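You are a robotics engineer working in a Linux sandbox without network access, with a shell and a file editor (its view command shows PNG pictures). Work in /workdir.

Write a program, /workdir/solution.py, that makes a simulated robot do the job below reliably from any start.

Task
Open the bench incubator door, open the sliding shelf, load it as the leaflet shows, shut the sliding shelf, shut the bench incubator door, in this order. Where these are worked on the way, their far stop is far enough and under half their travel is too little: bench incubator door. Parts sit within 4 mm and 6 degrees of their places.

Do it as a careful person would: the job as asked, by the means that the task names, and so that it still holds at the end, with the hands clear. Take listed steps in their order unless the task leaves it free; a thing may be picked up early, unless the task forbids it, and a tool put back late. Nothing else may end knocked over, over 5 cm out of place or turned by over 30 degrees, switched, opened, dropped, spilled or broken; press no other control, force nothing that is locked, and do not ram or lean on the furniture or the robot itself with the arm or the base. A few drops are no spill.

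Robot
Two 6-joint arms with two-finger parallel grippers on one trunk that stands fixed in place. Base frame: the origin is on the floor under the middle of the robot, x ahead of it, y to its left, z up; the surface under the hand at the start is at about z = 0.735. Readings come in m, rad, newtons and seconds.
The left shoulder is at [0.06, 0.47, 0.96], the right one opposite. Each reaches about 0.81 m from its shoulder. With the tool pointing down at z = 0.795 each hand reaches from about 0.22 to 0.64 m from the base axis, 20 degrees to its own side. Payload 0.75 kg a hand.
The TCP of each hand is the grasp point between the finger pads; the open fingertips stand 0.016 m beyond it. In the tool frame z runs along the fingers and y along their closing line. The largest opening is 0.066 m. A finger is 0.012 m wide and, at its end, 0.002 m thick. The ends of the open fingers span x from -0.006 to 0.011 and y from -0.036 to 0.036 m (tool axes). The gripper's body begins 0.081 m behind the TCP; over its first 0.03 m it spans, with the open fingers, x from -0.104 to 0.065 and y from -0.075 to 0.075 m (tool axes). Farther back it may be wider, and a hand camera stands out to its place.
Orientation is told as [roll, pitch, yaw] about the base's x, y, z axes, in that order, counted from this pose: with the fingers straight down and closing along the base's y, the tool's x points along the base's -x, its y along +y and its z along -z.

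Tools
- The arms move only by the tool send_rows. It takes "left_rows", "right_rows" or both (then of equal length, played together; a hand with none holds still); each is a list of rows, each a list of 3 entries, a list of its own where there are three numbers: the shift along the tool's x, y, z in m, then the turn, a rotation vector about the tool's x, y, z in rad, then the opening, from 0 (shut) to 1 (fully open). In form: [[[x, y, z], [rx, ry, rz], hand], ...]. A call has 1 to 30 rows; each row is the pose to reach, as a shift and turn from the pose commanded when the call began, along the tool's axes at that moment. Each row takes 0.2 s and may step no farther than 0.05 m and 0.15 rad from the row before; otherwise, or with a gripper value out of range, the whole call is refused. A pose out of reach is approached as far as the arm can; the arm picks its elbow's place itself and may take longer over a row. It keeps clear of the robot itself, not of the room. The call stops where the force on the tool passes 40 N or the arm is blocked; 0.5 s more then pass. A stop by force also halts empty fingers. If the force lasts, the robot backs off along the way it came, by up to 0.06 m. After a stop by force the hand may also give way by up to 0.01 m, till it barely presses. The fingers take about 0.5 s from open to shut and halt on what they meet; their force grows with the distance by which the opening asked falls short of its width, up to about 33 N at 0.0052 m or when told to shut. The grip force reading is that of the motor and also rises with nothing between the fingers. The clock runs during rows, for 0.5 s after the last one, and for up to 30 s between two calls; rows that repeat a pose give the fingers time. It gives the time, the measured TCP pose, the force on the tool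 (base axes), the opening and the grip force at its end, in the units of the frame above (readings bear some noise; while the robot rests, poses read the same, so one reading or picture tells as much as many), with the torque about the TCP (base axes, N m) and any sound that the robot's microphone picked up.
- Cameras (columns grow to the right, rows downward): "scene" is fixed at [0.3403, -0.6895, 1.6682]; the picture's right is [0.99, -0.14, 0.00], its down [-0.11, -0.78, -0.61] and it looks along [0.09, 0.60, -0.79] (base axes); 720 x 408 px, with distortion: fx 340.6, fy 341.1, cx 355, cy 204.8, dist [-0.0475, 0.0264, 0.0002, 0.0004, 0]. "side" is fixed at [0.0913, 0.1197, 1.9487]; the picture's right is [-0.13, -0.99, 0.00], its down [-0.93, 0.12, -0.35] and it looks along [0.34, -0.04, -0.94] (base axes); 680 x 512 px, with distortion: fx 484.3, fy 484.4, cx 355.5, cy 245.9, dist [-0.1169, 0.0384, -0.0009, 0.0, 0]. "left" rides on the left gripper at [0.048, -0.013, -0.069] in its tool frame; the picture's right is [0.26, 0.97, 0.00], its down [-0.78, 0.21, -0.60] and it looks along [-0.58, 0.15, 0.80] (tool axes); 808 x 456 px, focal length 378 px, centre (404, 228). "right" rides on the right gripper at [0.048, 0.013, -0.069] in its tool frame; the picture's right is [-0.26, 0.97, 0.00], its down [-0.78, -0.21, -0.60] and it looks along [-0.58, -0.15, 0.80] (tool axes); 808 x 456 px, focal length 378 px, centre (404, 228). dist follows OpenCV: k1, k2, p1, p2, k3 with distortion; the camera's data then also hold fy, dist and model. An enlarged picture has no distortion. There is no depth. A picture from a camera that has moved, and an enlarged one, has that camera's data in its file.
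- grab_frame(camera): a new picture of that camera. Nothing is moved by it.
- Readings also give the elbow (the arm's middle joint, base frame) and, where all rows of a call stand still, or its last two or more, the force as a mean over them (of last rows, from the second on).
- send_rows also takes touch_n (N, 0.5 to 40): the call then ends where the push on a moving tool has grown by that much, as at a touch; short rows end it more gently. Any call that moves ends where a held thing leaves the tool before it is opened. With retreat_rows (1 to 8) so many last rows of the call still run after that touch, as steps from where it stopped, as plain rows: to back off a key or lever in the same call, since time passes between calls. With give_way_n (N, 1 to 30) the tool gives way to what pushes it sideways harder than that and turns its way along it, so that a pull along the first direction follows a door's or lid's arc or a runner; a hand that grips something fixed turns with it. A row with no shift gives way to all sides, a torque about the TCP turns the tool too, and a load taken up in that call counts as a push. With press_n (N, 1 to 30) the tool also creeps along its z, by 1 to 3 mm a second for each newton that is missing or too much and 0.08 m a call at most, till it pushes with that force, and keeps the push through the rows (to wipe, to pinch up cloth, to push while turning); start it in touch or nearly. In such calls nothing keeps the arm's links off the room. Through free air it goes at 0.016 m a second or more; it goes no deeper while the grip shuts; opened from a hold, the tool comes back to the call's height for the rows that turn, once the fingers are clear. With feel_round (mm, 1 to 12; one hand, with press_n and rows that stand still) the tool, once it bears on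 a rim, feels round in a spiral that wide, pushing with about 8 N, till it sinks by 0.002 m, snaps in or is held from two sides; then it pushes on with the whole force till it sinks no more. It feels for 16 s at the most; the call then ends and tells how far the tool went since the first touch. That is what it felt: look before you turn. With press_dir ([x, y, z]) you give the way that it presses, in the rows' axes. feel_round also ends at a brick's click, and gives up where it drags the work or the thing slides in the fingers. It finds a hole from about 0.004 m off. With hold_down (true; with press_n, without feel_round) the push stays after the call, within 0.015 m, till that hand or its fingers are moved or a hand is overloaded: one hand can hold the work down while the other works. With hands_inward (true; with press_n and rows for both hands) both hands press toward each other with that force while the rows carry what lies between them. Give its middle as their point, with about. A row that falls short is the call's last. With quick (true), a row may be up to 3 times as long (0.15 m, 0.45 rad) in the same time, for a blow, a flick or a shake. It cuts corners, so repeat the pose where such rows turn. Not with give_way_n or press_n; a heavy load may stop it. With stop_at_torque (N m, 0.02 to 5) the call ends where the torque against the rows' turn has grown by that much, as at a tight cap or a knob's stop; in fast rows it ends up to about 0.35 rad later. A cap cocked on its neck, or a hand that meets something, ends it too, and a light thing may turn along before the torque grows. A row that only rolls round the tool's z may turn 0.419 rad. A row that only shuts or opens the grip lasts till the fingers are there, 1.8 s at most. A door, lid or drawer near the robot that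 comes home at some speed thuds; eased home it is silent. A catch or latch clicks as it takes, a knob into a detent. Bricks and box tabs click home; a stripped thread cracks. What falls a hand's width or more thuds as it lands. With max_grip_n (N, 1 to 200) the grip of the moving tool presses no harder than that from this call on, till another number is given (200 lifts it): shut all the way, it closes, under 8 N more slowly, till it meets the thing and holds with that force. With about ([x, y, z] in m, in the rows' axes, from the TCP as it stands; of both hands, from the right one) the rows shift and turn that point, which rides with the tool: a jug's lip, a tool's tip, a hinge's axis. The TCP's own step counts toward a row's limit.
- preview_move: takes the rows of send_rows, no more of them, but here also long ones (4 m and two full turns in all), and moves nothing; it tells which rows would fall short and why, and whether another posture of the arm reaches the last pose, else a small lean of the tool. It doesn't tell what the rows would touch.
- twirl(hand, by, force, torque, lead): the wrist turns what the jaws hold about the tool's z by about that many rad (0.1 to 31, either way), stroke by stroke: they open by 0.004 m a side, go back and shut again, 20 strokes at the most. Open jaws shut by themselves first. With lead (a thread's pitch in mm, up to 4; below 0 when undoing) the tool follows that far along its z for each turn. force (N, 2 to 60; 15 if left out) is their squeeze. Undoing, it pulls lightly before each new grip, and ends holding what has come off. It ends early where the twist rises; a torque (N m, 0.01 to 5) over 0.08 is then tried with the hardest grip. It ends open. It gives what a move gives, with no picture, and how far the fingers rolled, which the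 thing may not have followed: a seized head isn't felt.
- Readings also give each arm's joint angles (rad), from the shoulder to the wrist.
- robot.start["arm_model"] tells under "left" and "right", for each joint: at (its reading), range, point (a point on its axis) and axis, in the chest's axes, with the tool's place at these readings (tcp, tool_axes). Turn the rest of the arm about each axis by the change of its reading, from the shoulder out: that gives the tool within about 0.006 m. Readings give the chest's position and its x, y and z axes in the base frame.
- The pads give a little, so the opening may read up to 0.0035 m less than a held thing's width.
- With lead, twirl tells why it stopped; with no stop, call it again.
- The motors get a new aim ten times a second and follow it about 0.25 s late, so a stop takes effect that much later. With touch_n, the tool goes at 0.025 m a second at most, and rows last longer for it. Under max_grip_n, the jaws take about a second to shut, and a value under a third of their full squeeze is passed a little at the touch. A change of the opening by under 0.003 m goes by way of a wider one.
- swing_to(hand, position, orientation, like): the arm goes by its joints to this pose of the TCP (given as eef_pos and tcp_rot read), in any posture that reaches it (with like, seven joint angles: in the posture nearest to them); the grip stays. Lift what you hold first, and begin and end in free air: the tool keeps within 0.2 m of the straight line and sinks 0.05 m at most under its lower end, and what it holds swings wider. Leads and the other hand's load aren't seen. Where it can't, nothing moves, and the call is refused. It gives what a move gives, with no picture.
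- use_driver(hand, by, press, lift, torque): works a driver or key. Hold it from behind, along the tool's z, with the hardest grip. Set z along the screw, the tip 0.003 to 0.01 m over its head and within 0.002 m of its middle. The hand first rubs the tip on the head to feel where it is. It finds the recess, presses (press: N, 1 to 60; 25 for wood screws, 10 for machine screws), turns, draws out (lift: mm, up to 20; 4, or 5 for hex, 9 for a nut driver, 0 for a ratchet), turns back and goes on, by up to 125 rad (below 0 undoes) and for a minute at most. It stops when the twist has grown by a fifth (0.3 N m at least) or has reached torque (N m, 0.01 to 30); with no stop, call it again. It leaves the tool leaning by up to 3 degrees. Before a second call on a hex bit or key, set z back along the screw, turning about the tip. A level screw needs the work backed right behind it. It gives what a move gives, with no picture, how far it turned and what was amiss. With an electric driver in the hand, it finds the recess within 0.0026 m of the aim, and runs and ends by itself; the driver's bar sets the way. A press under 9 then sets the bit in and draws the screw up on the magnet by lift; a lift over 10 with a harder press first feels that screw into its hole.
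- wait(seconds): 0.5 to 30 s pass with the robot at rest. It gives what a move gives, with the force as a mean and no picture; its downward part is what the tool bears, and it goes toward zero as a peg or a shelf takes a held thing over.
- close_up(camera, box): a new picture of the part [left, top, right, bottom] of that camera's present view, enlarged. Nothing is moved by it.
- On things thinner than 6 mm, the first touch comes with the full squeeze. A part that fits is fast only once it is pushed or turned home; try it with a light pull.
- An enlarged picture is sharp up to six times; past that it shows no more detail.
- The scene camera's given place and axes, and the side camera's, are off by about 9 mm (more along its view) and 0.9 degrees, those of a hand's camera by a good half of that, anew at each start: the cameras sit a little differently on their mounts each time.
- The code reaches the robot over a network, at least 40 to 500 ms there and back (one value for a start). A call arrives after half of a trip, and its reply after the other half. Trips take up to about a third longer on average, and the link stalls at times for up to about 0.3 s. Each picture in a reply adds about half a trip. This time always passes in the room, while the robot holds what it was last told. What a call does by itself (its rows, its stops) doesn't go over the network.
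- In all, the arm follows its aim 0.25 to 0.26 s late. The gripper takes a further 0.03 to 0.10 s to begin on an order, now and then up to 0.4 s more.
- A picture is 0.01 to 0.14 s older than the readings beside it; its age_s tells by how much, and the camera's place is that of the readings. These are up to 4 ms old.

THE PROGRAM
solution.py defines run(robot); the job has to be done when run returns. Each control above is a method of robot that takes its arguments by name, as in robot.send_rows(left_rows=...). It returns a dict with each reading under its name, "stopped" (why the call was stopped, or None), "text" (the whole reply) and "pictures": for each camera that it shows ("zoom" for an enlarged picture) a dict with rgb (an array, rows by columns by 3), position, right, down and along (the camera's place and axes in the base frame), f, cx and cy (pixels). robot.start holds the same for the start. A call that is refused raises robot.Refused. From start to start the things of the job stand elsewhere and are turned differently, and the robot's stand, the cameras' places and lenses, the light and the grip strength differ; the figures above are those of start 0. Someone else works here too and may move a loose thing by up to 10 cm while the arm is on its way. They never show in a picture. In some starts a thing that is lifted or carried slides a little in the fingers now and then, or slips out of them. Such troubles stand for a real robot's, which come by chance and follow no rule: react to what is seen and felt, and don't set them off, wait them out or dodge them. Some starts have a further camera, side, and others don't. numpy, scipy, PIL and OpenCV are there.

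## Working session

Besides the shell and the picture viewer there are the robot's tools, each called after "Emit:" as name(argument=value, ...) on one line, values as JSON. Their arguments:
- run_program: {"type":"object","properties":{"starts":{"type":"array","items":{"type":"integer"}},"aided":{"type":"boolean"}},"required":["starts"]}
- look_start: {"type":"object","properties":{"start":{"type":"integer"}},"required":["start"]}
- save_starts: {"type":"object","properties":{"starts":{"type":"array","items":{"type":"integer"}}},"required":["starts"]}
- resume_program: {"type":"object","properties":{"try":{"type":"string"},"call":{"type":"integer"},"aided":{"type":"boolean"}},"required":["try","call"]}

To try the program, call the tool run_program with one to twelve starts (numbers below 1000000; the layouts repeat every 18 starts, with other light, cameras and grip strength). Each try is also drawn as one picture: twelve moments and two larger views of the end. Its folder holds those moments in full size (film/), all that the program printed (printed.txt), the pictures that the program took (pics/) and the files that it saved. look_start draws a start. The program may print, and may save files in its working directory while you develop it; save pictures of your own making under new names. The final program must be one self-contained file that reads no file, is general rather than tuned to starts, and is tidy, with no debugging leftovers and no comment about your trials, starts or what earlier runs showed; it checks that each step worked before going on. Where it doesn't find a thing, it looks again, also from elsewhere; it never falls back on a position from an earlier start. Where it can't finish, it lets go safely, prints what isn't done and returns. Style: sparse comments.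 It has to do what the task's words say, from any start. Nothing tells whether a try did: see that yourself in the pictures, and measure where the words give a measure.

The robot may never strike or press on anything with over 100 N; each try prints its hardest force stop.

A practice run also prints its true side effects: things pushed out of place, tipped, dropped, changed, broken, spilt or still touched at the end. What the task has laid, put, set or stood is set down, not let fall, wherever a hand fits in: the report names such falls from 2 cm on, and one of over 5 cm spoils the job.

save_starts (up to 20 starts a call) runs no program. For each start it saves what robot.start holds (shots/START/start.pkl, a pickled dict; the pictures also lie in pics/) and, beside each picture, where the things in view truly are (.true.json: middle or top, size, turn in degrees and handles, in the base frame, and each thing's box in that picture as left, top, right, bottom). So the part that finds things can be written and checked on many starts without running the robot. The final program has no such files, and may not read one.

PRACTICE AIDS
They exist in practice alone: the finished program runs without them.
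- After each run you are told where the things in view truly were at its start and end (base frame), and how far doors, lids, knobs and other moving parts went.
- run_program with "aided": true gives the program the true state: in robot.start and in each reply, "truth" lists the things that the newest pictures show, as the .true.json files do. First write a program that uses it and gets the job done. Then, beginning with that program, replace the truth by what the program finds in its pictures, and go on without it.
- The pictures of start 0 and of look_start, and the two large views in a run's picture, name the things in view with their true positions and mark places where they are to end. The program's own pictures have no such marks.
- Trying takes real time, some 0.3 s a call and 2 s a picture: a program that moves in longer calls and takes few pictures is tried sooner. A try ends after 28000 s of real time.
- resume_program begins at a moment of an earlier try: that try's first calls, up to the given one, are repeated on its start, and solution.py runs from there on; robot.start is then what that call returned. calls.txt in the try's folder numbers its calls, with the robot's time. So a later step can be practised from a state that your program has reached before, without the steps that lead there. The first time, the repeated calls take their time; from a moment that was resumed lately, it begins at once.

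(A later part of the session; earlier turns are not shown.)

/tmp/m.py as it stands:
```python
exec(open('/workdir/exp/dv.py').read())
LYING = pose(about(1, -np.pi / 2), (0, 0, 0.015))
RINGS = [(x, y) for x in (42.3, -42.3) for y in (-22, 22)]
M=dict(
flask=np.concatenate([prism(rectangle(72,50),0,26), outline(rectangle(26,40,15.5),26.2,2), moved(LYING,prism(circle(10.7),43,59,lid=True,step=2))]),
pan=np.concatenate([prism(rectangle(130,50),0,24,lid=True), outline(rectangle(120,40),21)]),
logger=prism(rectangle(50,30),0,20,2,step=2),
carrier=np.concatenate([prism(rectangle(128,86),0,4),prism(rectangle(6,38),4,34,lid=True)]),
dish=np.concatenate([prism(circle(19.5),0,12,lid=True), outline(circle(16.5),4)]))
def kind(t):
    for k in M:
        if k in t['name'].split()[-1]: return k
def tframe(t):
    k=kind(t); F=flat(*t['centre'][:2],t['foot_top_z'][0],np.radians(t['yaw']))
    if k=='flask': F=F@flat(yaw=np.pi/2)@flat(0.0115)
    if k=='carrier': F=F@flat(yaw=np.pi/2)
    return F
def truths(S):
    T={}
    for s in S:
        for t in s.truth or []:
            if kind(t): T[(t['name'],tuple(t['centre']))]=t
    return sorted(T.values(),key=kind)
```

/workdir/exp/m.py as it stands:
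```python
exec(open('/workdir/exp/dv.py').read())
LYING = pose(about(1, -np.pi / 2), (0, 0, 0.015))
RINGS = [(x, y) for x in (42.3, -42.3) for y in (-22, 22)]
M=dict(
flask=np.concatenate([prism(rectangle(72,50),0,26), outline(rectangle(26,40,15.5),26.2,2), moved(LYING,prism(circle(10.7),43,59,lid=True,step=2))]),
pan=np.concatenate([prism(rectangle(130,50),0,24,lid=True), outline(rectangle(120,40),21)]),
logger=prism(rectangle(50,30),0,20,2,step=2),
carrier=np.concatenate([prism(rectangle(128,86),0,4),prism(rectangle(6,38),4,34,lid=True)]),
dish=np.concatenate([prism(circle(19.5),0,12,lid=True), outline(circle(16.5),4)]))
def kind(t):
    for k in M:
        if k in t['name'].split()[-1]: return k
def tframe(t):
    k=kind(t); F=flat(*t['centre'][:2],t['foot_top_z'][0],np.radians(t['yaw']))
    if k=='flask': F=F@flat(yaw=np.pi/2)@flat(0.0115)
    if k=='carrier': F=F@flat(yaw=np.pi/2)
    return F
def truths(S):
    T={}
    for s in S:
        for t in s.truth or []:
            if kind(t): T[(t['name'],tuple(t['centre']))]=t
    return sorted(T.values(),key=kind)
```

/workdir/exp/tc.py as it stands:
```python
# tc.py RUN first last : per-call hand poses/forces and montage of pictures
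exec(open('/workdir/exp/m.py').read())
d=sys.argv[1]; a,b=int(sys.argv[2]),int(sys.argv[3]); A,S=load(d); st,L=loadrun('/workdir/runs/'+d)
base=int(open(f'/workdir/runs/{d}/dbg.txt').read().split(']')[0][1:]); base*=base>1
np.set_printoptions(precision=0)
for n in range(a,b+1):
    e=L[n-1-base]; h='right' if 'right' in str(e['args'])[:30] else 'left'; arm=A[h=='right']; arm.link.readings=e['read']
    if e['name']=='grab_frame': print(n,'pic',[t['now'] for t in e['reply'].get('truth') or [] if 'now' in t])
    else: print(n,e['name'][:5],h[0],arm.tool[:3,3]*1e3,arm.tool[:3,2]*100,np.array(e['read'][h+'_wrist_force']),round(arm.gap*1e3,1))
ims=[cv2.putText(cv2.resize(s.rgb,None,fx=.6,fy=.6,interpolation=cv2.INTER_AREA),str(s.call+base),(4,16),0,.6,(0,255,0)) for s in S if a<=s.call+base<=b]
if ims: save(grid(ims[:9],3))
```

Emit:
run_program(starts=[0,1,2,3,5,7,8,9], aided=true)

```text
start 0: the program ran to its end; ended at 2098 s after 1057 calls; force stops 3, the hardest at 40 N; side effects: none; picture: runs/023_start0/film.png
truly, at the start (base frame, m): bench incubator door middle [0.498, 0.061, 0.871], turned to 0.0 degrees (shut 0.0, open 150.0); sliding shelf middle [0.628, 0.047, 0.824], slid to 0.0 (shut 0.0, open 0.235); orange-capped flask middle [0.323, 0.455, 0.772], turned -87.0 degrees; blue-capped flask middle [0.328, 0.37, 0.772], turned -99.0 degrees; orange-capped flask middle [0.32, 0.29, 0.772], turned -87.0 degrees; blue-capped flask middle [0.456, 0.45, 0.772], turned -93.0 degrees; blue-capped flask middle [0.45, 0.359, 0.772], turned -83.0 degrees; orange-capped flask middle [0.451, 0.285, 0.772], turned -90.0 degrees; dish carrier middle [0.42, 0.028, 0.752], turned -25.0 degrees; small culture dish middle [0.272, -0.085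, 0.741], turned 65.0 degrees; small culture dish middle [0.38, -0.363, 0.741], turned 80.0 degrees; small culture dish middle [0.301, 0.07, 0.741], turned 87.0 degrees; small culture dish middle [0.276, -0.324, 0.741], turned 25.0 degrees; wick pan middle [0.494, -0.253, 0.747], turned -172.0 degrees; temperature logger middle [0.423, -0.456, 0.745], turned -116.0 degrees
truly, at the end (base frame, m): bench incubator door middle [0.498, 0.061, 0.871], turned to -0.0 degrees (shut 0.0, open 150.0); sliding shelf middle [0.628, 0.047, 0.824], slid to -0.0 (shut 0.0, open 0.235); orange-capped flask middle [0.597, 0.039, 0.888], turned -90.0 degrees; blue-capped flask middle [0.597, -0.048, 0.862], turned -90.0 degrees; orange-capped flask middle [0.597, 0.037, 0.836], turned -90.0 degrees; blue-capped flask middle [0.597, -0.047, 0.836], turned -90.0 degrees; blue-capped flask middle [0.598, -0.049, 0.888], turned -90.0 degrees; orange-capped flask middle [0.597, 0.037, 0.862], turned -90.0 degrees; dish carrier middle [0.611, 0.138, 0.84], turned -90.0 degrees; small culture dish middle [0.652, 0.116, 0.835], turned 67.0 degrees; small culture dish middle [0.571, 0.16, 0.835], turned 140.0 degrees; small culture dish middle [0.653, 0.159, 0.835], turned -64.0 degrees; small culture dish middle [0.57, 0.117, 0.835], turned -155.0 degrees; wick pan middle [0.692, -0.002, 0.835], turned -90.0 degrees; temperature logger middle [0.702, 0.138, 0.833], turned 90.0 degrees; light switch rocker middle [0.45, 0.695, 1.193], turned to 7.0 degrees (shut -7.0, open 7.0)
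truly, parts that move: bench incubator door turns from 0 (shut) to 150 (open) degrees: 0 at the start, 0 to 79.8 on the way, -0 at the end; sliding shelf slides from 0 (shut) to 235 (open) mm: 0 at the start, 0 to 198 on the way, -0 at the end; light switch rocker turns from -7 (shut) to 7 (open) degrees: 7 at the start, 7 to 7 on the way, 7 at the end

start 1: the program ran to its end; ended at 2763 s after 1123 calls; force stops 0; side effects: bi door is still touched; picture: runs/023_start1/film.png
truly, at the start (base frame, m): bench incubator door middle [0.498, 0.061, 0.871], turned to 0.0 degrees (shut 0.0, open 150.0); sliding shelf middle [0.628, 0.047, 0.824], slid to 0.0 (shut 0.0, open 0.235); orange-capped flask middle [0.324, 0.454, 0.772], turned -87.0 degrees; blue-capped flask middle [0.302, 0.383, 0.772], turned -91.0 degrees; orange-capped flask middle [0.34, 0.283, 0.772], turned 172.0 degrees; blue-capped flask middle [0.452, 0.455, 0.772], turned -92.0 degrees; blue-capped flask middle [0.437, 0.375, 0.772], turned -95.0 degrees; orange-capped flask middle [0.446, 0.291, 0.772], turned -83.0 degrees; dish carrier middle [0.278, -0.304, 0.752], turned -25.0 degrees; small culture dish middle [0.486, -0.347, 0.741], turned -1.0 degrees; small culture dish middle [0.36, -0.529, 0.741], turned 38.0 degrees; small culture dish middle [0.3, -0.443, 0.741], turned 26.0 degrees; small culture dish middle [0.423, -0.22, 0.741], turned 45.0 degrees; wick pan middle [0.346, -0.022, 0.747], turned -5.0 degrees; temperature logger middle [0.552, -0.279, 0.745], turned -143.0 degrees
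truly, at the end (base frame, m): bench incubator door middle [0.326, -0.094, 0.871], turned to 79.3 degrees (shut 0.0, open 150.0); sliding shelf middle [0.437, 0.047, 0.824], slid to 0.1912 (shut 0.0, open 0.235); deck of the sliding shelf top [0.441, 0.05, 0.823], turned -90.0 degrees; orange-capped flask middle [0.324, 0.454, 0.772], turned -87.0 degrees; blue-capped flask middle [0.302, 0.383, 0.772], turned -91.0 degrees; orange-capped flask middle [0.34, 0.283, 0.772], turned 172.0 degrees; blue-capped flask middle [0.452, 0.455, 0.772], turned -92.0 degrees; blue-capped flask middle [0.437, 0.375, 0.772], turned -95.0 degrees; orange-capped flask middle [0.446, 0.291, 0.772], turned -83.0 degrees; dish carrier middle [0.418, 0.139, 0.84], turned -90.0 degrees; small culture dish middle [0.486, -0.347, 0.741], turned -1.0 degrees; small culture dish middle [0.36, -0.529, 0.741], turned 38.0 degrees; small culture dish middle [0.46, 0.161, 0.835], turned -154.0 degrees; small culture dish middle [0.245, 0.029, 0.741], turned -15.0 degrees; wick pan middle [0.5, -0.003, 0.835], turned -90.0 degrees; temperature logger middle [0.511, 0.139, 0.833], turned 90.0 degrees
truly, parts that move: bench incubator door turns from 0 (shut) to 150 (open) degrees: 0 at the start, 0 to 79.6 on the way, 79.3 at the end; sliding shelf slides from 0 (shut) to 235 (open) mm: 0 at the start, 0 to 195.6 on the way, 191.2 at the end; light switch rocker turns from -7 (shut) to 7 (open) degrees: 7 at the start, 7 to 7 on the way, 7 at the end
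Stopped while loading one dish: the dish cannot be found. Not done: loading one dish, loading one dish, loading one dish, loading one orange flask, loading one orange flask, loading one orange flask, loading one blue flask, loading one blue flask, loading one blue flask, shutting the shelf, shutting the door, clearing the hands

start 2: the program ran to its end; ended at 3490 s after 1428 calls; force stops 0; side effects: bi door is still touched; picture: runs/023_start2/film.png
truly, at the start (base frame, m): bench incubator door middle [0.498, 0.011, 0.871], turned to 0.0 degrees (shut 0.0, open 150.0); sliding shelf middle [0.628, -0.003, 0.824], slid to 0.0 (shut 0.0, open 0.235); orange-capped flask middle [0.326, 0.399, 0.772], turned -82.0 degrees; blue-capped flask middle [0.339, 0.316, 0.772], turned -88.0 degrees; orange-capped flask middle [0.323, 0.235, 0.772], turned -88.0 degrees; blue-capped flask middle [0.452, 0.393, 0.772], turned -93.0 degrees; blue-capped flask middle [0.451, 0.319, 0.772], turned -86.0 degrees; orange-capped flask middle [0.443, 0.248, 0.772], turned -88.0 degrees; dish carrier middle [0.288, -0.091, 0.752], turned -100.0 degrees; small culture dish middle [0.402, -0.231, 0.741], turned 145.0 degrees; small culture dish middle [0.334, -0.505, 0.741], turned 159.0 degrees; small culture dish middle [0.28, -0.198, 0.741], turned 67.0 degrees; small culture dish middle [0.456, -0.346, 0.741], turned 34.0 degrees; wick pan middle [0.371, 0.046, 0.747], turned 82.0 degrees; temperature logger middle [0.56, -0.271, 0.745], turned 107.0 degrees
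truly, at the end (base frame, m): bench incubator door middle [0.327, -0.144, 0.871], turned to 79.3 degrees (shut 0.0, open 150.0); sliding shelf middle [0.437, -0.003, 0.824], slid to 0.1911 (shut 0.0, open 0.235); deck of the sliding shelf top [0.441, 0.0, 0.823], turned -90.0 degrees; orange-capped flask middle [0.404, -0.011, 0.888], turned -90.0 degrees; blue-capped flask middle [0.339, 0.316, 0.772], turned -88.0 degrees; orange-capped flask middle [0.406, -0.011, 0.836], turned -91.0 degrees; blue-capped flask middle [0.412, -0.095, 0.862], turned -98.0 degrees; blue-capped flask middle [0.451, 0.319, 0.772], turned -86.0 degrees; orange-capped flask middle [0.406, -0.012, 0.862], turned -89.0 degrees; dish carrier middle [0.418, 0.089, 0.84], turned 90.0 degrees; small culture dish middle [0.376, 0.111, 0.835], turned 86.0 degrees; small culture dish middle [0.376, 0.067, 0.835], turned 84.0 degrees; small culture dish middle [0.459, 0.111, 0.835], turned 109.0 degrees; wick pan middle [0.5, -0.051, 0.835], turned -90.0 degrees; temperature logger middle [0.512, 0.09, 0.833], turned -90.0 degrees; light switch rocker middle [0.45, 0.645, 1.193], turned to 7.0 degrees (shut -7.0, open 7.0)
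truly, parts that move: bench incubator door turns from 0 (shut) to 150 (open) degrees: 0 at the start, 0 to 79.6 on the way, 79.3 at the end; sliding shelf slides from 0 (shut) to 235 (open) mm: 0 at the start, 0 to 195.6 on the way, 191.1 at the end; light switch rocker turns from -7 (shut) to 7 (open) degrees: 7 at the start, 7 to 7 on the way, 7 at the end
Stopped while loading one blue flask: the blue flask cannot be found. Not done: loading one blue flask, loading one blue flask, loading one blue flask, shutting the shelf, shutting the door, clearing the hands

start 3: the program ran to its end; ended at 864 s after 368 calls; force stops 0; side effects: bi door is still touched; picture: runs/023_start3/film.png
truly, at the start (base frame, m): bench incubator door middle [0.498, 0.061, 0.871], turned to 0.0 degrees (shut 0.0, open 150.0); sliding shelf middle [0.628, 0.047, 0.824], slid to 0.0 (shut 0.0, open 0.235); orange-capped flask middle [0.324, 0.454, 0.772], turned -87.0 degrees; blue-capped flask middle [0.323, 0.359, 0.772], turned -96.0 degrees; orange-capped flask middle [0.324, 0.285, 0.772], turned -88.0 degrees; blue-capped flask middle [0.448, 0.468, 0.772], turned 140.0 degrees; blue-capped flask middle [0.446, 0.372, 0.772], turned -91.0 degrees; orange-capped flask middle [0.445, 0.294, 0.772], turned -84.0 degrees; dish carrier middle [0.442, 0.109, 0.752], turned 173.0 degrees; small culture dish middle [0.376, -0.254, 0.741], turned -3.0 degrees; small culture dish middle [0.505, -0.369, 0.741], turned -63.0 degrees; small culture dish middle [0.343, -0.335, 0.741], turned 66.0 degrees; small culture dish middle [0.445, -0.194, 0.741], turned 176.0 degrees; wick pan middle [0.339, -0.166, 0.747], turned -27.0 degrees; temperature logger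 middle [0.449, -0.288, 0.745], turned 170.0 degrees
truly, at the end (base frame, m): bench incubator door middle [0.326, -0.095, 0.871], turned to 79.6 degrees (shut 0.0, open 150.0); sliding shelf middle [0.433, 0.047, 0.824], slid to 0.1953 (shut 0.0, open 0.235); deck of the sliding shelf top [0.437, 0.05, 0.823], turned -90.0 degrees; orange-capped flask middle [0.324, 0.454, 0.772], turned -87.0 degrees; blue-capped flask middle [0.323, 0.359, 0.772], turned -96.0 degrees; orange-capped flask middle [0.324, 0.285, 0.772], turned -88.0 degrees; blue-capped flask middle [0.448, 0.468, 0.772], turned 140.0 degrees; blue-capped flask middle [0.446, 0.372, 0.772], turned -91.0 degrees; orange-capped flask middle [0.445, 0.294, 0.772], turned -84.0 degrees; dish carrier middle [0.431, 0.601, 0.752], turned -90.0 degrees; small culture dish middle [0.376, -0.254, 0.741], turned -3.0 degrees; small culture dish middle [0.505, -0.369, 0.741], turned -63.0 degrees; small culture dish middle [0.343, -0.335, 0.741], turned 66.0 degrees; small culture dish middle [0.445, -0.194, 0.741], turned 176.0 degrees; wick pan middle [0.285, -0.146, 0.747], turned -23.0 degrees; temperature logger middle [0.449, -0.288, 0.745], turned 170.0 degrees
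truly, parts that move: bench incubator door turns from 0 (shut) to 150 (open) degrees: 0 at the start, 0 to 79.6 on the way, 79.6 at the end; sliding shelf slides from 0 (shut) to 235 (open) mm: 0 at the start, 0 to 195.4 on the way, 195.3 at the end; light switch rocker turns from -7 (shut) to 7 (open) degrees: 7 at the start, 7 to 7 on the way, 7 at the end
Stopped while loading one pan: there is no way to move the pan. Not done: loading one pan, loading one logger, loading one carrier, loading one dish, loading one dish, loading one dish, loading one dish, loading one orange flask, loading one orange flask, loading one orange flask, loading one blue flask, loading one blue flask, loading one blue flask, shutting the shelf, shutting the door, clearing the hands

start 5: the program ran to its end; ended at 2321 s after 1125 calls; force stops 0; side effects: none; picture: runs/023_start5/film.png
truly, at the start (base frame, m): bench incubator door middle [0.498, 0.011, 0.871], turned to 0.0 degrees (shut 0.0, open 150.0); sliding shelf middle [0.628, -0.003, 0.824], slid to 0.0 (shut 0.0, open 0.235); orange-capped flask middle [0.337, 0.39, 0.772], turned -90.0 degrees; blue-capped flask middle [0.334, 0.309, 0.772], turned -94.0 degrees; orange-capped flask middle [0.324, 0.235, 0.772], turned -88.0 degrees; blue-capped flask middle [0.452, 0.405, 0.772], turned -92.0 degrees; blue-capped flask middle [0.448, 0.307, 0.772], turned -92.0 degrees; orange-capped flask middle [0.451, 0.235, 0.772], turned -90.0 degrees; dish carrier middle [0.437, -0.016, 0.752], turned 164.0 degrees; small culture dish middle [0.385, -0.309, 0.741], turned -38.0 degrees; small culture dish middle [0.467, -0.201, 0.741], turned -27.0 degrees; small culture dish middle [0.313, -0.168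, 0.741], turned -2.0 degrees; small culture dish middle [0.548, -0.421, 0.741], turned 103.0 degrees; wick pan middle [0.366, -0.442, 0.747], turned 119.0 degrees; temperature logger middle [0.265, -0.552, 0.745], turned -120.0 degrees
truly, at the end (base frame, m): bench incubator door middle [0.498, 0.011, 0.871], turned to -0.0 degrees (shut 0.0, open 150.0); sliding shelf middle [0.628, -0.003, 0.824], slid to -0.0 (shut 0.0, open 0.235); orange-capped flask middle [0.596, -0.013, 0.888], turned -90.0 degrees; blue-capped flask middle [0.596, -0.099, 0.888], turned -90.0 degrees; orange-capped flask middle [0.596, -0.013, 0.862], turned -90.0 degrees; blue-capped flask middle [0.597, -0.097, 0.836], turned -90.0 degrees; blue-capped flask middle [0.596, -0.098, 0.862], turned -89.0 degrees; orange-capped flask middle [0.597, -0.012, 0.836], turned -90.0 degrees; dish carrier middle [0.609, 0.088, 0.84], turned 90.0 degrees; small culture dish middle [0.567, 0.067, 0.835], turned 173.0 degrees; small culture dish middle [0.649, 0.067, 0.835], turned 163.0 degrees; small culture dish middle [0.649, 0.11, 0.835], turned -131.0 degrees; small culture dish middle [0.567, 0.11, 0.835], turned -116.0 degrees; wick pan middle [0.691, -0.051, 0.835], turned 90.0 degrees; temperature logger middle [0.701, 0.09, 0.833], turned -90.0 degrees; light switch rocker middle [0.45, 0.645, 1.193], turned to 7.0 degrees (shut -7.0, open 7.0)
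truly, parts that move: bench incubator door turns from 0 (shut) to 150 (open) degrees: 0 at the start, 0 to 79.7 on the way, -0 at the end; sliding shelf slides from 0 (shut) to 235 (open) mm: 0 at the start, 0 to 197 on the way, -0 at the end; light switch rocker turns from -7 (shut) to 7 (open) degrees: 7 at the start, 7 to 7 on the way, 7 at the end

start 7: the program ran to its end; ended at 1862 s after 910 calls; force stops 0; side effects: none; picture: runs/023_start7/film.png
truly, at the start (base frame, m): bench incubator door middle [0.498, 0.061, 0.871], turned to 0.0 degrees (shut 0.0, open 150.0); sliding shelf middle [0.628, 0.047, 0.824], slid to 0.0 (shut 0.0, open 0.235); orange-capped flask middle [0.349, 0.449, 0.772], turned -90.0 degrees; blue-capped flask middle [0.324, 0.365, 0.772], turned -88.0 degrees; orange-capped flask middle [0.331, 0.291, 0.772], turned -86.0 degrees; blue-capped flask middle [0.461, 0.465, 0.772], turned 173.0 degrees; blue-capped flask middle [0.455, 0.355, 0.772], turned -89.0 degrees; orange-capped flask middle [0.451, 0.285, 0.772], turned -90.0 degrees; dish carrier middle [0.284, -0.169, 0.752], turned -160.0 degrees; small culture dish middle [0.433, -0.466, 0.741], turned 166.0 degrees; small culture dish middle [0.26, -0.381, 0.741], turned 90.0 degrees; small culture dish middle [0.368, -0.356, 0.741], turned -48.0 degrees; small culture dish middle [0.481, -0.141, 0.741], turned 168.0 degrees; wick pan middle [0.453, -0.247, 0.747], turned 170.0 degrees; temperature logger middle [0.41, -0.102, 0.745], turned 150.0 degrees
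truly, at the end (base frame, m): bench incubator door middle [0.498, 0.061, 0.871], turned to -0.0 degrees (shut 0.0, open 150.0); sliding shelf middle [0.628, 0.047, 0.824], slid to -0.0 (shut 0.0, open 0.235); orange-capped flask middle [0.596, 0.037, 0.888], turned -90.0 degrees; blue-capped flask middle [0.597, -0.049, 0.862], turned -90.0 degrees; orange-capped flask middle [0.597, 0.038, 0.836], turned -90.0 degrees; blue-capped flask middle [0.597, -0.049, 0.888], turned -90.0 degrees; blue-capped flask middle [0.597, -0.048, 0.836], turned -89.0 degrees; orange-capped flask middle [0.597, 0.037, 0.862], turned -90.0 degrees; dish carrier middle [0.61, 0.139, 0.84], turned -90.0 degrees; small culture dish middle [0.568, 0.117, 0.835], turned -165.0 degrees; small culture dish middle [0.651, 0.117, 0.835], turned -90.0 degrees; small culture dish middle [0.568, 0.161, 0.835], turned -176.0 degrees; wick pan middle [0.693, -0.002, 0.835], turned -90.0 degrees; temperature logger middle [0.702, 0.139, 0.833], turned -90.0 degrees; light switch rocker middle [0.45, 0.695, 1.193], turned to 7.0 degrees (shut -7.0, open 7.0)
truly, parts that move: bench incubator door turns from 0 (shut) to 150 (open) degrees: 0 at the start, 0 to 79.8 on the way, -0 at the end; sliding shelf slides from 0 (shut) to 235 (open) mm: 0 at the start, 0 to 198 on the way, -0 at the end; light switch rocker turns from -7 (shut) to 7 (open) degrees: 7 at the start, 7 to 7 on the way, 7 at the end

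start 8: the program ran to its end; ended at 883 s after 436 calls; force stops 9, the hardest at 40 N; side effects: bi door is still touched; picture: runs/023_start8/film.png
truly, at the start (base frame, m): bench incubator door middle [0.498, 0.011, 0.871], turned to 0.0 degrees (shut 0.0, open 150.0); sliding shelf middle [0.628, -0.003, 0.824], slid to 0.0 (shut 0.0, open 0.235); orange-capped flask middle [0.324, 0.404, 0.772], turned -87.0 degrees; blue-capped flask middle [0.325, 0.307, 0.772], turned -92.0 degrees; orange-capped flask middle [0.324, 0.235, 0.772], turned -88.0 degrees; blue-capped flask middle [0.438, 0.394, 0.772], turned -92.0 degrees; blue-capped flask middle [0.44, 0.314, 0.772], turned -79.0 degrees; orange-capped flask middle [0.446, 0.225, 0.772], turned -94.0 degrees; dish carrier middle [0.289, -0.263, 0.752], turned -77.0 degrees; small culture dish middle [0.384, 0.036, 0.741], turned -61.0 degrees; small culture dish middle [0.277, -0.493, 0.741], turned -117.0 degrees; small culture dish middle [0.315, -0.049, 0.741], turned 170.0 degrees; small culture dish middle [0.314, -0.125, 0.741], turned 1.0 degrees; wick pan middle [0.481, -0.319, 0.747], turned -162.0 degrees; temperature logger middle [0.47, -0.22, 0.745], turned 161.0 degrees
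truly, at the end (base frame, m): bench incubator door middle [0.326, -0.144, 0.871], turned to 79.3 degrees (shut 0.0, open 150.0); sliding shelf middle [0.437, -0.003, 0.824], slid to 0.1911 (shut 0.0, open 0.235); deck of the sliding shelf top [0.441, 0.0, 0.823], turned -90.0 degrees; orange-capped flask middle [0.324, 0.404, 0.772], turned -87.0 degrees; blue-capped flask middle [0.325, 0.307, 0.772], turned -92.0 degrees; orange-capped flask middle [0.324, 0.235, 0.772], turned -88.0 degrees; blue-capped flask middle [0.438, 0.394, 0.772], turned -92.0 degrees; blue-capped flask middle [0.44, 0.314, 0.772], turned -79.0 degrees; orange-capped flask middle [0.446, 0.225, 0.772], turned -94.0 degrees; dish carrier middle [0.382, 0.088, 0.845], turned -88.0 degrees; small culture dish middle [0.339, 0.499, 0.741], turned 178.0 degrees; small culture dish middle [0.277, -0.493, 0.741], turned -117.0 degrees; small culture dish middle [0.459, 0.5, 0.741], turned 140.0 degrees; small culture dish middle [0.399, 0.5, 0.741], turned -164.0 degrees; wick pan middle [0.501, -0.052, 0.835], turned 90.0 degrees; temperature logger middle [0.51, 0.09, 0.833], turned -90.0 degrees
truly, parts that move: bench incubator door turns from 0 (shut) to 150 (open) degrees: 0 at the start, 0 to 79.4 on the way, 79.3 at the end; sliding shelf slides from 0 (shut) to 235 (open) mm: 0 at the start, 0 to 191.9 on the way, 191.1 at the end; light switch rocker turns from -7 (shut) to 7 (open) degrees: 7 at the start, 7 to 7 on the way, 7 at the end
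Stopped while loading one carrier: the right arm was stopped: stopped in row 3 (right hand): the force on the tool passed its limit at 40 N (the readings are from after the stop); the commanded pose is now the measured one. Not done: loading one carrier, loading one dish, loading one dish, loading one dish, loading one dish, loading one orange flask, loading one orange flask, loading one orange flask, loading one blue flask, loading one blue flask, loading one blue flask, shutting the shelf, shutting the door, clearing the hands

start 9: the program ran to its end; ended at 2028 s after 893 calls; force stops 1, the hardest at 40 N; side effects: none; picture: runs/023_start9/film.png
truly, at the start (base frame, m): bench incubator door middle [0.498, 0.061, 0.871], turned to 0.0 degrees (shut 0.0, open 150.0); sliding shelf middle [0.628, 0.047, 0.824], slid to 0.0 (shut 0.0, open 0.235); orange-capped flask middle [0.324, 0.454, 0.772], turned -87.0 degrees; blue-capped flask middle [0.336, 0.383, 0.772], turned -95.0 degrees; orange-capped flask middle [0.337, 0.291, 0.772], turned -93.0 degrees; blue-capped flask middle [0.452, 0.455, 0.772], turned -92.0 degrees; blue-capped flask middle [0.455, 0.352, 0.772], turned -91.0 degrees; orange-capped flask middle [0.451, 0.285, 0.772], turned -90.0 degrees; dish carrier middle [0.387, 0.08, 0.752], turned -91.0 degrees; small culture dish middle [0.242, -0.075, 0.741], turned -37.0 degrees; small culture dish middle [0.513, -0.341, 0.741], turned 112.0 degrees; small culture dish middle [0.384, -0.193, 0.741], turned -79.0 degrees; small culture dish middle [0.287, -0.238, 0.741], turned 175.0 degrees; wick pan middle [0.527, -0.193, 0.747], turned 28.0 degrees; temperature logger middle [0.25, -0.373, 0.745], turned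 97.0 degrees
truly, at the end (base frame, m): bench incubator door middle [0.498, 0.061, 0.871], turned to -0.0 degrees (shut 0.0, open 150.0); sliding shelf middle [0.628, 0.047, 0.824], slid to -0.0 (shut 0.0, open 0.235); orange-capped flask middle [0.597, 0.037, 0.888], turned -90.0 degrees; blue-capped flask middle [0.597, -0.049, 0.862], turned -90.0 degrees; orange-capped flask middle [0.597, 0.037, 0.836], turned -90.0 degrees; blue-capped flask middle [0.596, -0.048, 0.836], turned -91.0 degrees; blue-capped flask middle [0.597, -0.049, 0.888], turned -90.0 degrees; orange-capped flask middle [0.596, 0.038, 0.862], turned -90.0 degrees; dish carrier middle [0.61, 0.138, 0.84], turned 90.0 degrees; small culture dish middle [0.652, 0.16, 0.835], turned 158.0 degrees; small culture dish middle [0.652, 0.116, 0.835], turned -158.0 degrees; small culture dish middle [0.57, 0.116, 0.835], turned -124.0 degrees; small culture dish middle [0.569, 0.16, 0.835], turned -81.0 degrees; wick pan middle [0.692, -0.002, 0.835], turned -90.0 degrees; temperature logger middle [0.703, 0.139, 0.833], turned -89.0 degrees; light switch rocker middle [0.45, 0.695, 1.193], turned to 7.0 degrees (shut -7.0, open 7.0)
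truly, parts that move: bench incubator door turns from 0 (shut) to 150 (open) degrees: 0 at the start, 0 to 79.7 on the way, -0 at the end; sliding shelf slides from 0 (shut) to 235 (open) mm: 0 at the start, 0 to 197.8 on the way, -0 at the end; light switch rocker turns from -7 (shut) to 7 (open) degrees: 7 at the start, 7 to 7 on the way, 7 at the end
```

```bash
cd /workdir; awk '{print $3}' /tmp/mem | sort -n | tail -1; for d in runs/023*; do echo == $d $(stat -c %y $d/dbg.txt | cut -c12-16); grep -h '!!!!\|END\|Error\|MB' $d/dbg.txt | cut -c1-120; done
```

```text
1667
== runs/023_start0 21:58
[265] !!!! RETRY the left arm was stopped: stopped in row 15 (left hand): the force on the tool passed its limit at 40 N
[545] !!!! RETRY the hand has no room to set the dish down as it is held
[610] !!!! RETRY the hand has no room to set the dish down as it is held
[1001] !!!! RETRY the left arm was stopped: stopped in row 2 (left hand): the force on the tool passed its limit at 40 N
[1036] !!!! RETRY the left arm was stopped: stopped in row 3 (left hand): the force on the tool passed its limit at 40 N
[1057] ==== STEP 21 END t 2098.0 cpu 142
[1057] cpu 141.603 MB 248
== runs/023_start1 22:07
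[314] !!!! RETRY the right arm was stopped: stopped in row 11 (right hand): the held thing left the tool; the commanded 
[493] !!!! RETRY the dish is not where it was
[649] !!!! RETRY the dish cannot be found
[804] !!!! RETRY the dish cannot be found
[963] !!!! RETRY the dish cannot be found
[1119] !!!! RETRY the dish cannot be found
[1123] ==== STEP 10 END t 2762.8 cpu 212
[1123] cpu 211.6294 MB 241
== runs/023_start2 22:23
[828] !!!! RETRY the blue flask cannot be found
[978] !!!! RETRY the blue flask cannot be found
[1128] !!!! RETRY the blue flask cannot be found
[1278] !!!! RETRY the blue flask cannot be found
[1424] !!!! RETRY the blue flask cannot be found
[1428] ==== STEP 16 END t 3489.7 cpu 327
[1428] cpu 327.1287 MB 245
== runs/023_start3 21:40
[180] !!!! RETRY the pan has moved
[236] !!!! RETRY there is no way to move the pan
[280] !!!! RETRY there is no way to move the pan
[323] !!!! RETRY there is no way to move the pan
[364] !!!! RETRY there is no way to move the pan
[368] ==== STEP 6 END t 864.0 cpu 94
[368] cpu 94.497 MB 241
== runs/023_start5 22:01
[421] !!!! RETRY the dish does not go into its place
[426] !!!! RETRY the left arm was stopped: stopped in row 15 (left hand): the held thing left the tool; the commanded po
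[600] !!!! RETRY the dish does not go into its place
[678] !!!! RETRY the dish does not go into its place
[904] !!!! RETRY the hand has no room to set the orange flask down as it is held
[1073] !!!! RETRY the shelf is not shut
[1125] ==== STEP 21 END t 2320.8 cpu 156
[1125] cpu 156.3917 MB 241
== runs/023_start7 21:55
[782] !!!! RETRY the hand has no room to set the blue flask down as it is held
[910] ==== STEP 21 END t 1861.8 cpu 161
[910] cpu 160.6162 MB 241
== runs/023_start8 21:41
[115] !!!! RETRY the dish has moved
[375] !!!! RETRY the hand has no room to set the carrier down as it is held
[378] !!!! RETRY the right arm was stopped: stopped in row 3 (right hand): the force on the tool passed its limit at 40 
[382] !!!! RETRY the right arm was stopped: stopped in row 3 (right hand): the force on the tool passed its limit at 40 
[386] !!!! RETRY the right arm was stopped: stopped in row 3 (right hand): the force on the tool passed its limit at 40 
[390] !!!! RETRY the right arm was stopped: stopped in row 3 (right hand): the force on the tool passed its limit at 40 
[394] !!!! RETRY the right arm was stopped: stopped in row 3 (right hand): the force on the tool passed its limit at 40 
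[398] !!!! RETRY the right arm was stopped: stopped in row 3 (right hand): the force on the tool passed its limit at 40 
[402] !!!! RETRY the right arm was stopped: stopped in row 3 (right hand): the force on the tool passed its limit at 40 
[406] !!!! RETRY the right arm was stopped: stopped in row 4 (right hand): the force on the tool passed its limit at 40 
[412] !!!! RETRY the right arm was stopped: stopped in row 3 (right hand): the force on the tool passed its limit at 40 
[436] ==== STEP 8 END t 883.1 cpu 89
[436] cpu 89.0004 MB 241
== runs/023_start9 21:56
[871] !!!! RETRY the left arm was stopped: stopped in row 3 (left hand): the force on the tool passed its limit at 40 N 
[893] ==== STEP 21 END t 2028.1 cpu 138
[893] cpu 137.51 MB 244
```

```bash
cd /workdir; pkill -f 'sleep 60'
cp -r src /workdir/exp/src_023; ./lg 023_start8 | awk -F'[][]' '$2>=178 && $2<=382' | grep -v '\] aim\|MISSES\|\] fit\|REPLY\|pan\|reach' | cut -c1-150; OMP_NUM_THREADS=1 python3 exp/tc.py 023_start8 366 382
```

```text
[180] see door 0.82 74 [49.3 49.2] [49.3, 0.0]
[188] door [78. 78.] [3.1, 15.2, 0.1]
[189] door [78.7 78.5] [5.1, 18.6, -0.3]
[190] door [79.4 78.9] [5.5, 20.6, 0.6]
[191] door [80.1 79.3] [5.0, 22.3, -0.5]
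[197] see door 0.88 172 [79.3 79.4] [79.3, 0.0, 7.0]
[198] ==== STEP 3 making room for the shelf t 442.3 cpu 67
[199] ==== STEP 4 opening the shelf t 444.7 cpu 69
[207] shelf 0.193 0.1908 [9.3, -16.4, -9.8]
[208] shelf 0.198 0.1918 [14.5, -19.4, -9.8]
[220] shelf 3 0.35 1554 [-1.1 1. 0.7] [-1.1 1. -0.4] [79.4, 0.1918]
[238] down -0.7439
[261] down 0.7414
[288] dipped 0.0075 [-0.4 -0.8 2.3]
[289] lowered [0.9 -1.1 2.]
[298] shelf 2 0.25 793 [-0. 0. 0.] [-1.4 1. -0.4] [79.4, 0.1915]
[298] CHECK 0.81 204 [1.9 0.8 -0.9 5.9 -5.8 -7.9] [-0.6, 0.6, 0.8] -0.4deg tilt0 seat [-1.1, 0.4, -0.4] -0.0deg tilt0 err [0.4 0.2 1.1] 1.3179
[299] ==== STEP 6 loading one logger t 651.0 cpu 78
[299] MOVE logger right 80 (50, 0, 15, 0.25, 0, 1.6, 0.0) [466.5 -220.1] (([265., 100.]), 0.0)
[308] gripped logger 0.0493 0.05
[310] load logger 0.54 164 [0.5 0.1 2.4 -0.6 -87.8 1.9] 0.0493 [0.1, -2.9, -2.0] -0.2deg tilt0
[316] load logger 0.6 161 [1.6 -0.1 -2.7 -1.6 90.2 0.5] 0.0493 [1.0, -1.3, 0.8] 0.1deg tilt5
[319] down 0.3589
[322] MOVE logger left 44 (50, 0, 15, -0.75, 0, 1.6, 0.0) [264.7 103.4] None
[332] gripped logger 0.0489 0.05
[334] load logger 0.35 145 [-1.5 0.2 1.5 1.4 -14.6 -2.1] 0.0489 [-0.2, -0.2, 0.9] -0.3deg tilt1
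[339] load logger 0.44 147 [1.3 -0.2 -1.3 1.8 -23.8 -1.7] 0.0489 [-0.4, -0.3, 0.0] -0.3deg tilt1
[341] load logger 0.35 147 [0.1 -0. -0.2 1.3 0.1 -0.7] 0.0489 [-0.9, 0.3, 0.1] 0.1deg tilt1
[344] dipped 0.007 [-0.7 -0.6 1.5]
[354] shelf 2 0.34 454 [0.6 -0. 0.] [-1.1 1. -0.4] [79.3, 0.1913]
[354] CHECK 0.62 356 [-0.6 0.1 -1.3 25.5 -24.4 -3.3] [0.0, 0.1, 0.1] -0.2deg tilt0 seat [0.9, -0.0, -0.4] -0.0deg tilt0 err [-0.9 0.1 0.5] 0.9998
[355] ==== STEP 7 loading one carrier t 774.8 cpu 85
[355] MOVE carrier right 10 (6, 0, 20, -0.5, 0, 1.6, 0.0) [285.3 -263.6] None
[365] gripped carrier 0.0054 0.006
[367] load carrier 0.48 69 [1.9 0. -1.2 0.8 0.4 -0.4] 0.0054 [1.3, -2.7, 1.1] 0.4deg tilt0
[373] load carrier 0.49 50 [-0.2 -0. 0.2 -0.3 -21.2 1.9] 0.0054 [0.4, -2.8, 1.2] 0.1deg tilt0
[375] load carrier 0.36 64 [1. -0.5 -1.2 3.1 -30. 0.1] 0.0054 [0.7, -3.8, 1.0] -0.1deg tilt1
[375] !!!! RETRY the hand has no room to set the carrier down as it is held
[378] !!!! RETRY the right arm was stopped: stopped in row 3 (right hand): the force on the tool passed its limit at 40 N (the readings are from after
[382] !!!! RETRY the right arm was stopped: stopped in row 3 (right hand): the force on the tool passed its limit at 40 N (the readings are from after
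366 send_ r [ 285. -266.  791.] [-11.  46. -88.] [  1.   0. -12.] 5.4
367 pic [79.3, 0.1912]
368 send_ r [ 288. -265.  812.] [-11.  46. -88.] [ -3.  -1. -12.] 5.4
369 send_ r [ 287. -264.  993.] [-11.  46. -88.] [ -0.   1. -11.] 5.4
370 send_ r [406.  77. 926.] [ -1.  48. -88.] [-23. -29.  -6.] 5.4
371 send_ r [417.  69. 900.] [ -0.  47. -88.] [6. 7. 5.] 5.4
372 send_ r [416.  68. 875.] [ -1.  48. -88.] [6. 7. 4.] 5.4
373 pic [79.3, 0.1912]
374 send_ r [414.  91. 864.] [ -0.  46. -89.] [-23. -31.  -3.] 5.4
375 pic [79.3, 0.1912]
376 send_ l [ 268.  450. 1050.] [  -0.    0. -100.] [ 1.  0. -0.] 65.8
377 send_ r [414.  91. 865.] [ -0.  45. -89.] [-10. -12.  -4.] 5.4
378 send_ r [411.  92. 870.] [ -0.  46. -89.] [-23. -30.  -3.] 5.4
379 send_ l [ 267.  450. 1050.] [  -0.    0. -100.] [-3.  0. -2.] 65.8
380 swing r [411.  92. 870.] [ -0.  46. -89.] [-10. -14.  -4.] 5.4
381 send_ r [411.  92. 870.] [ -0.  45. -89.] [-12. -14.  -6.] 5.4
382 send_ r [406.  93. 871.] [ -0.  45. -89.] [-22. -28.  -2.] 5.4
```

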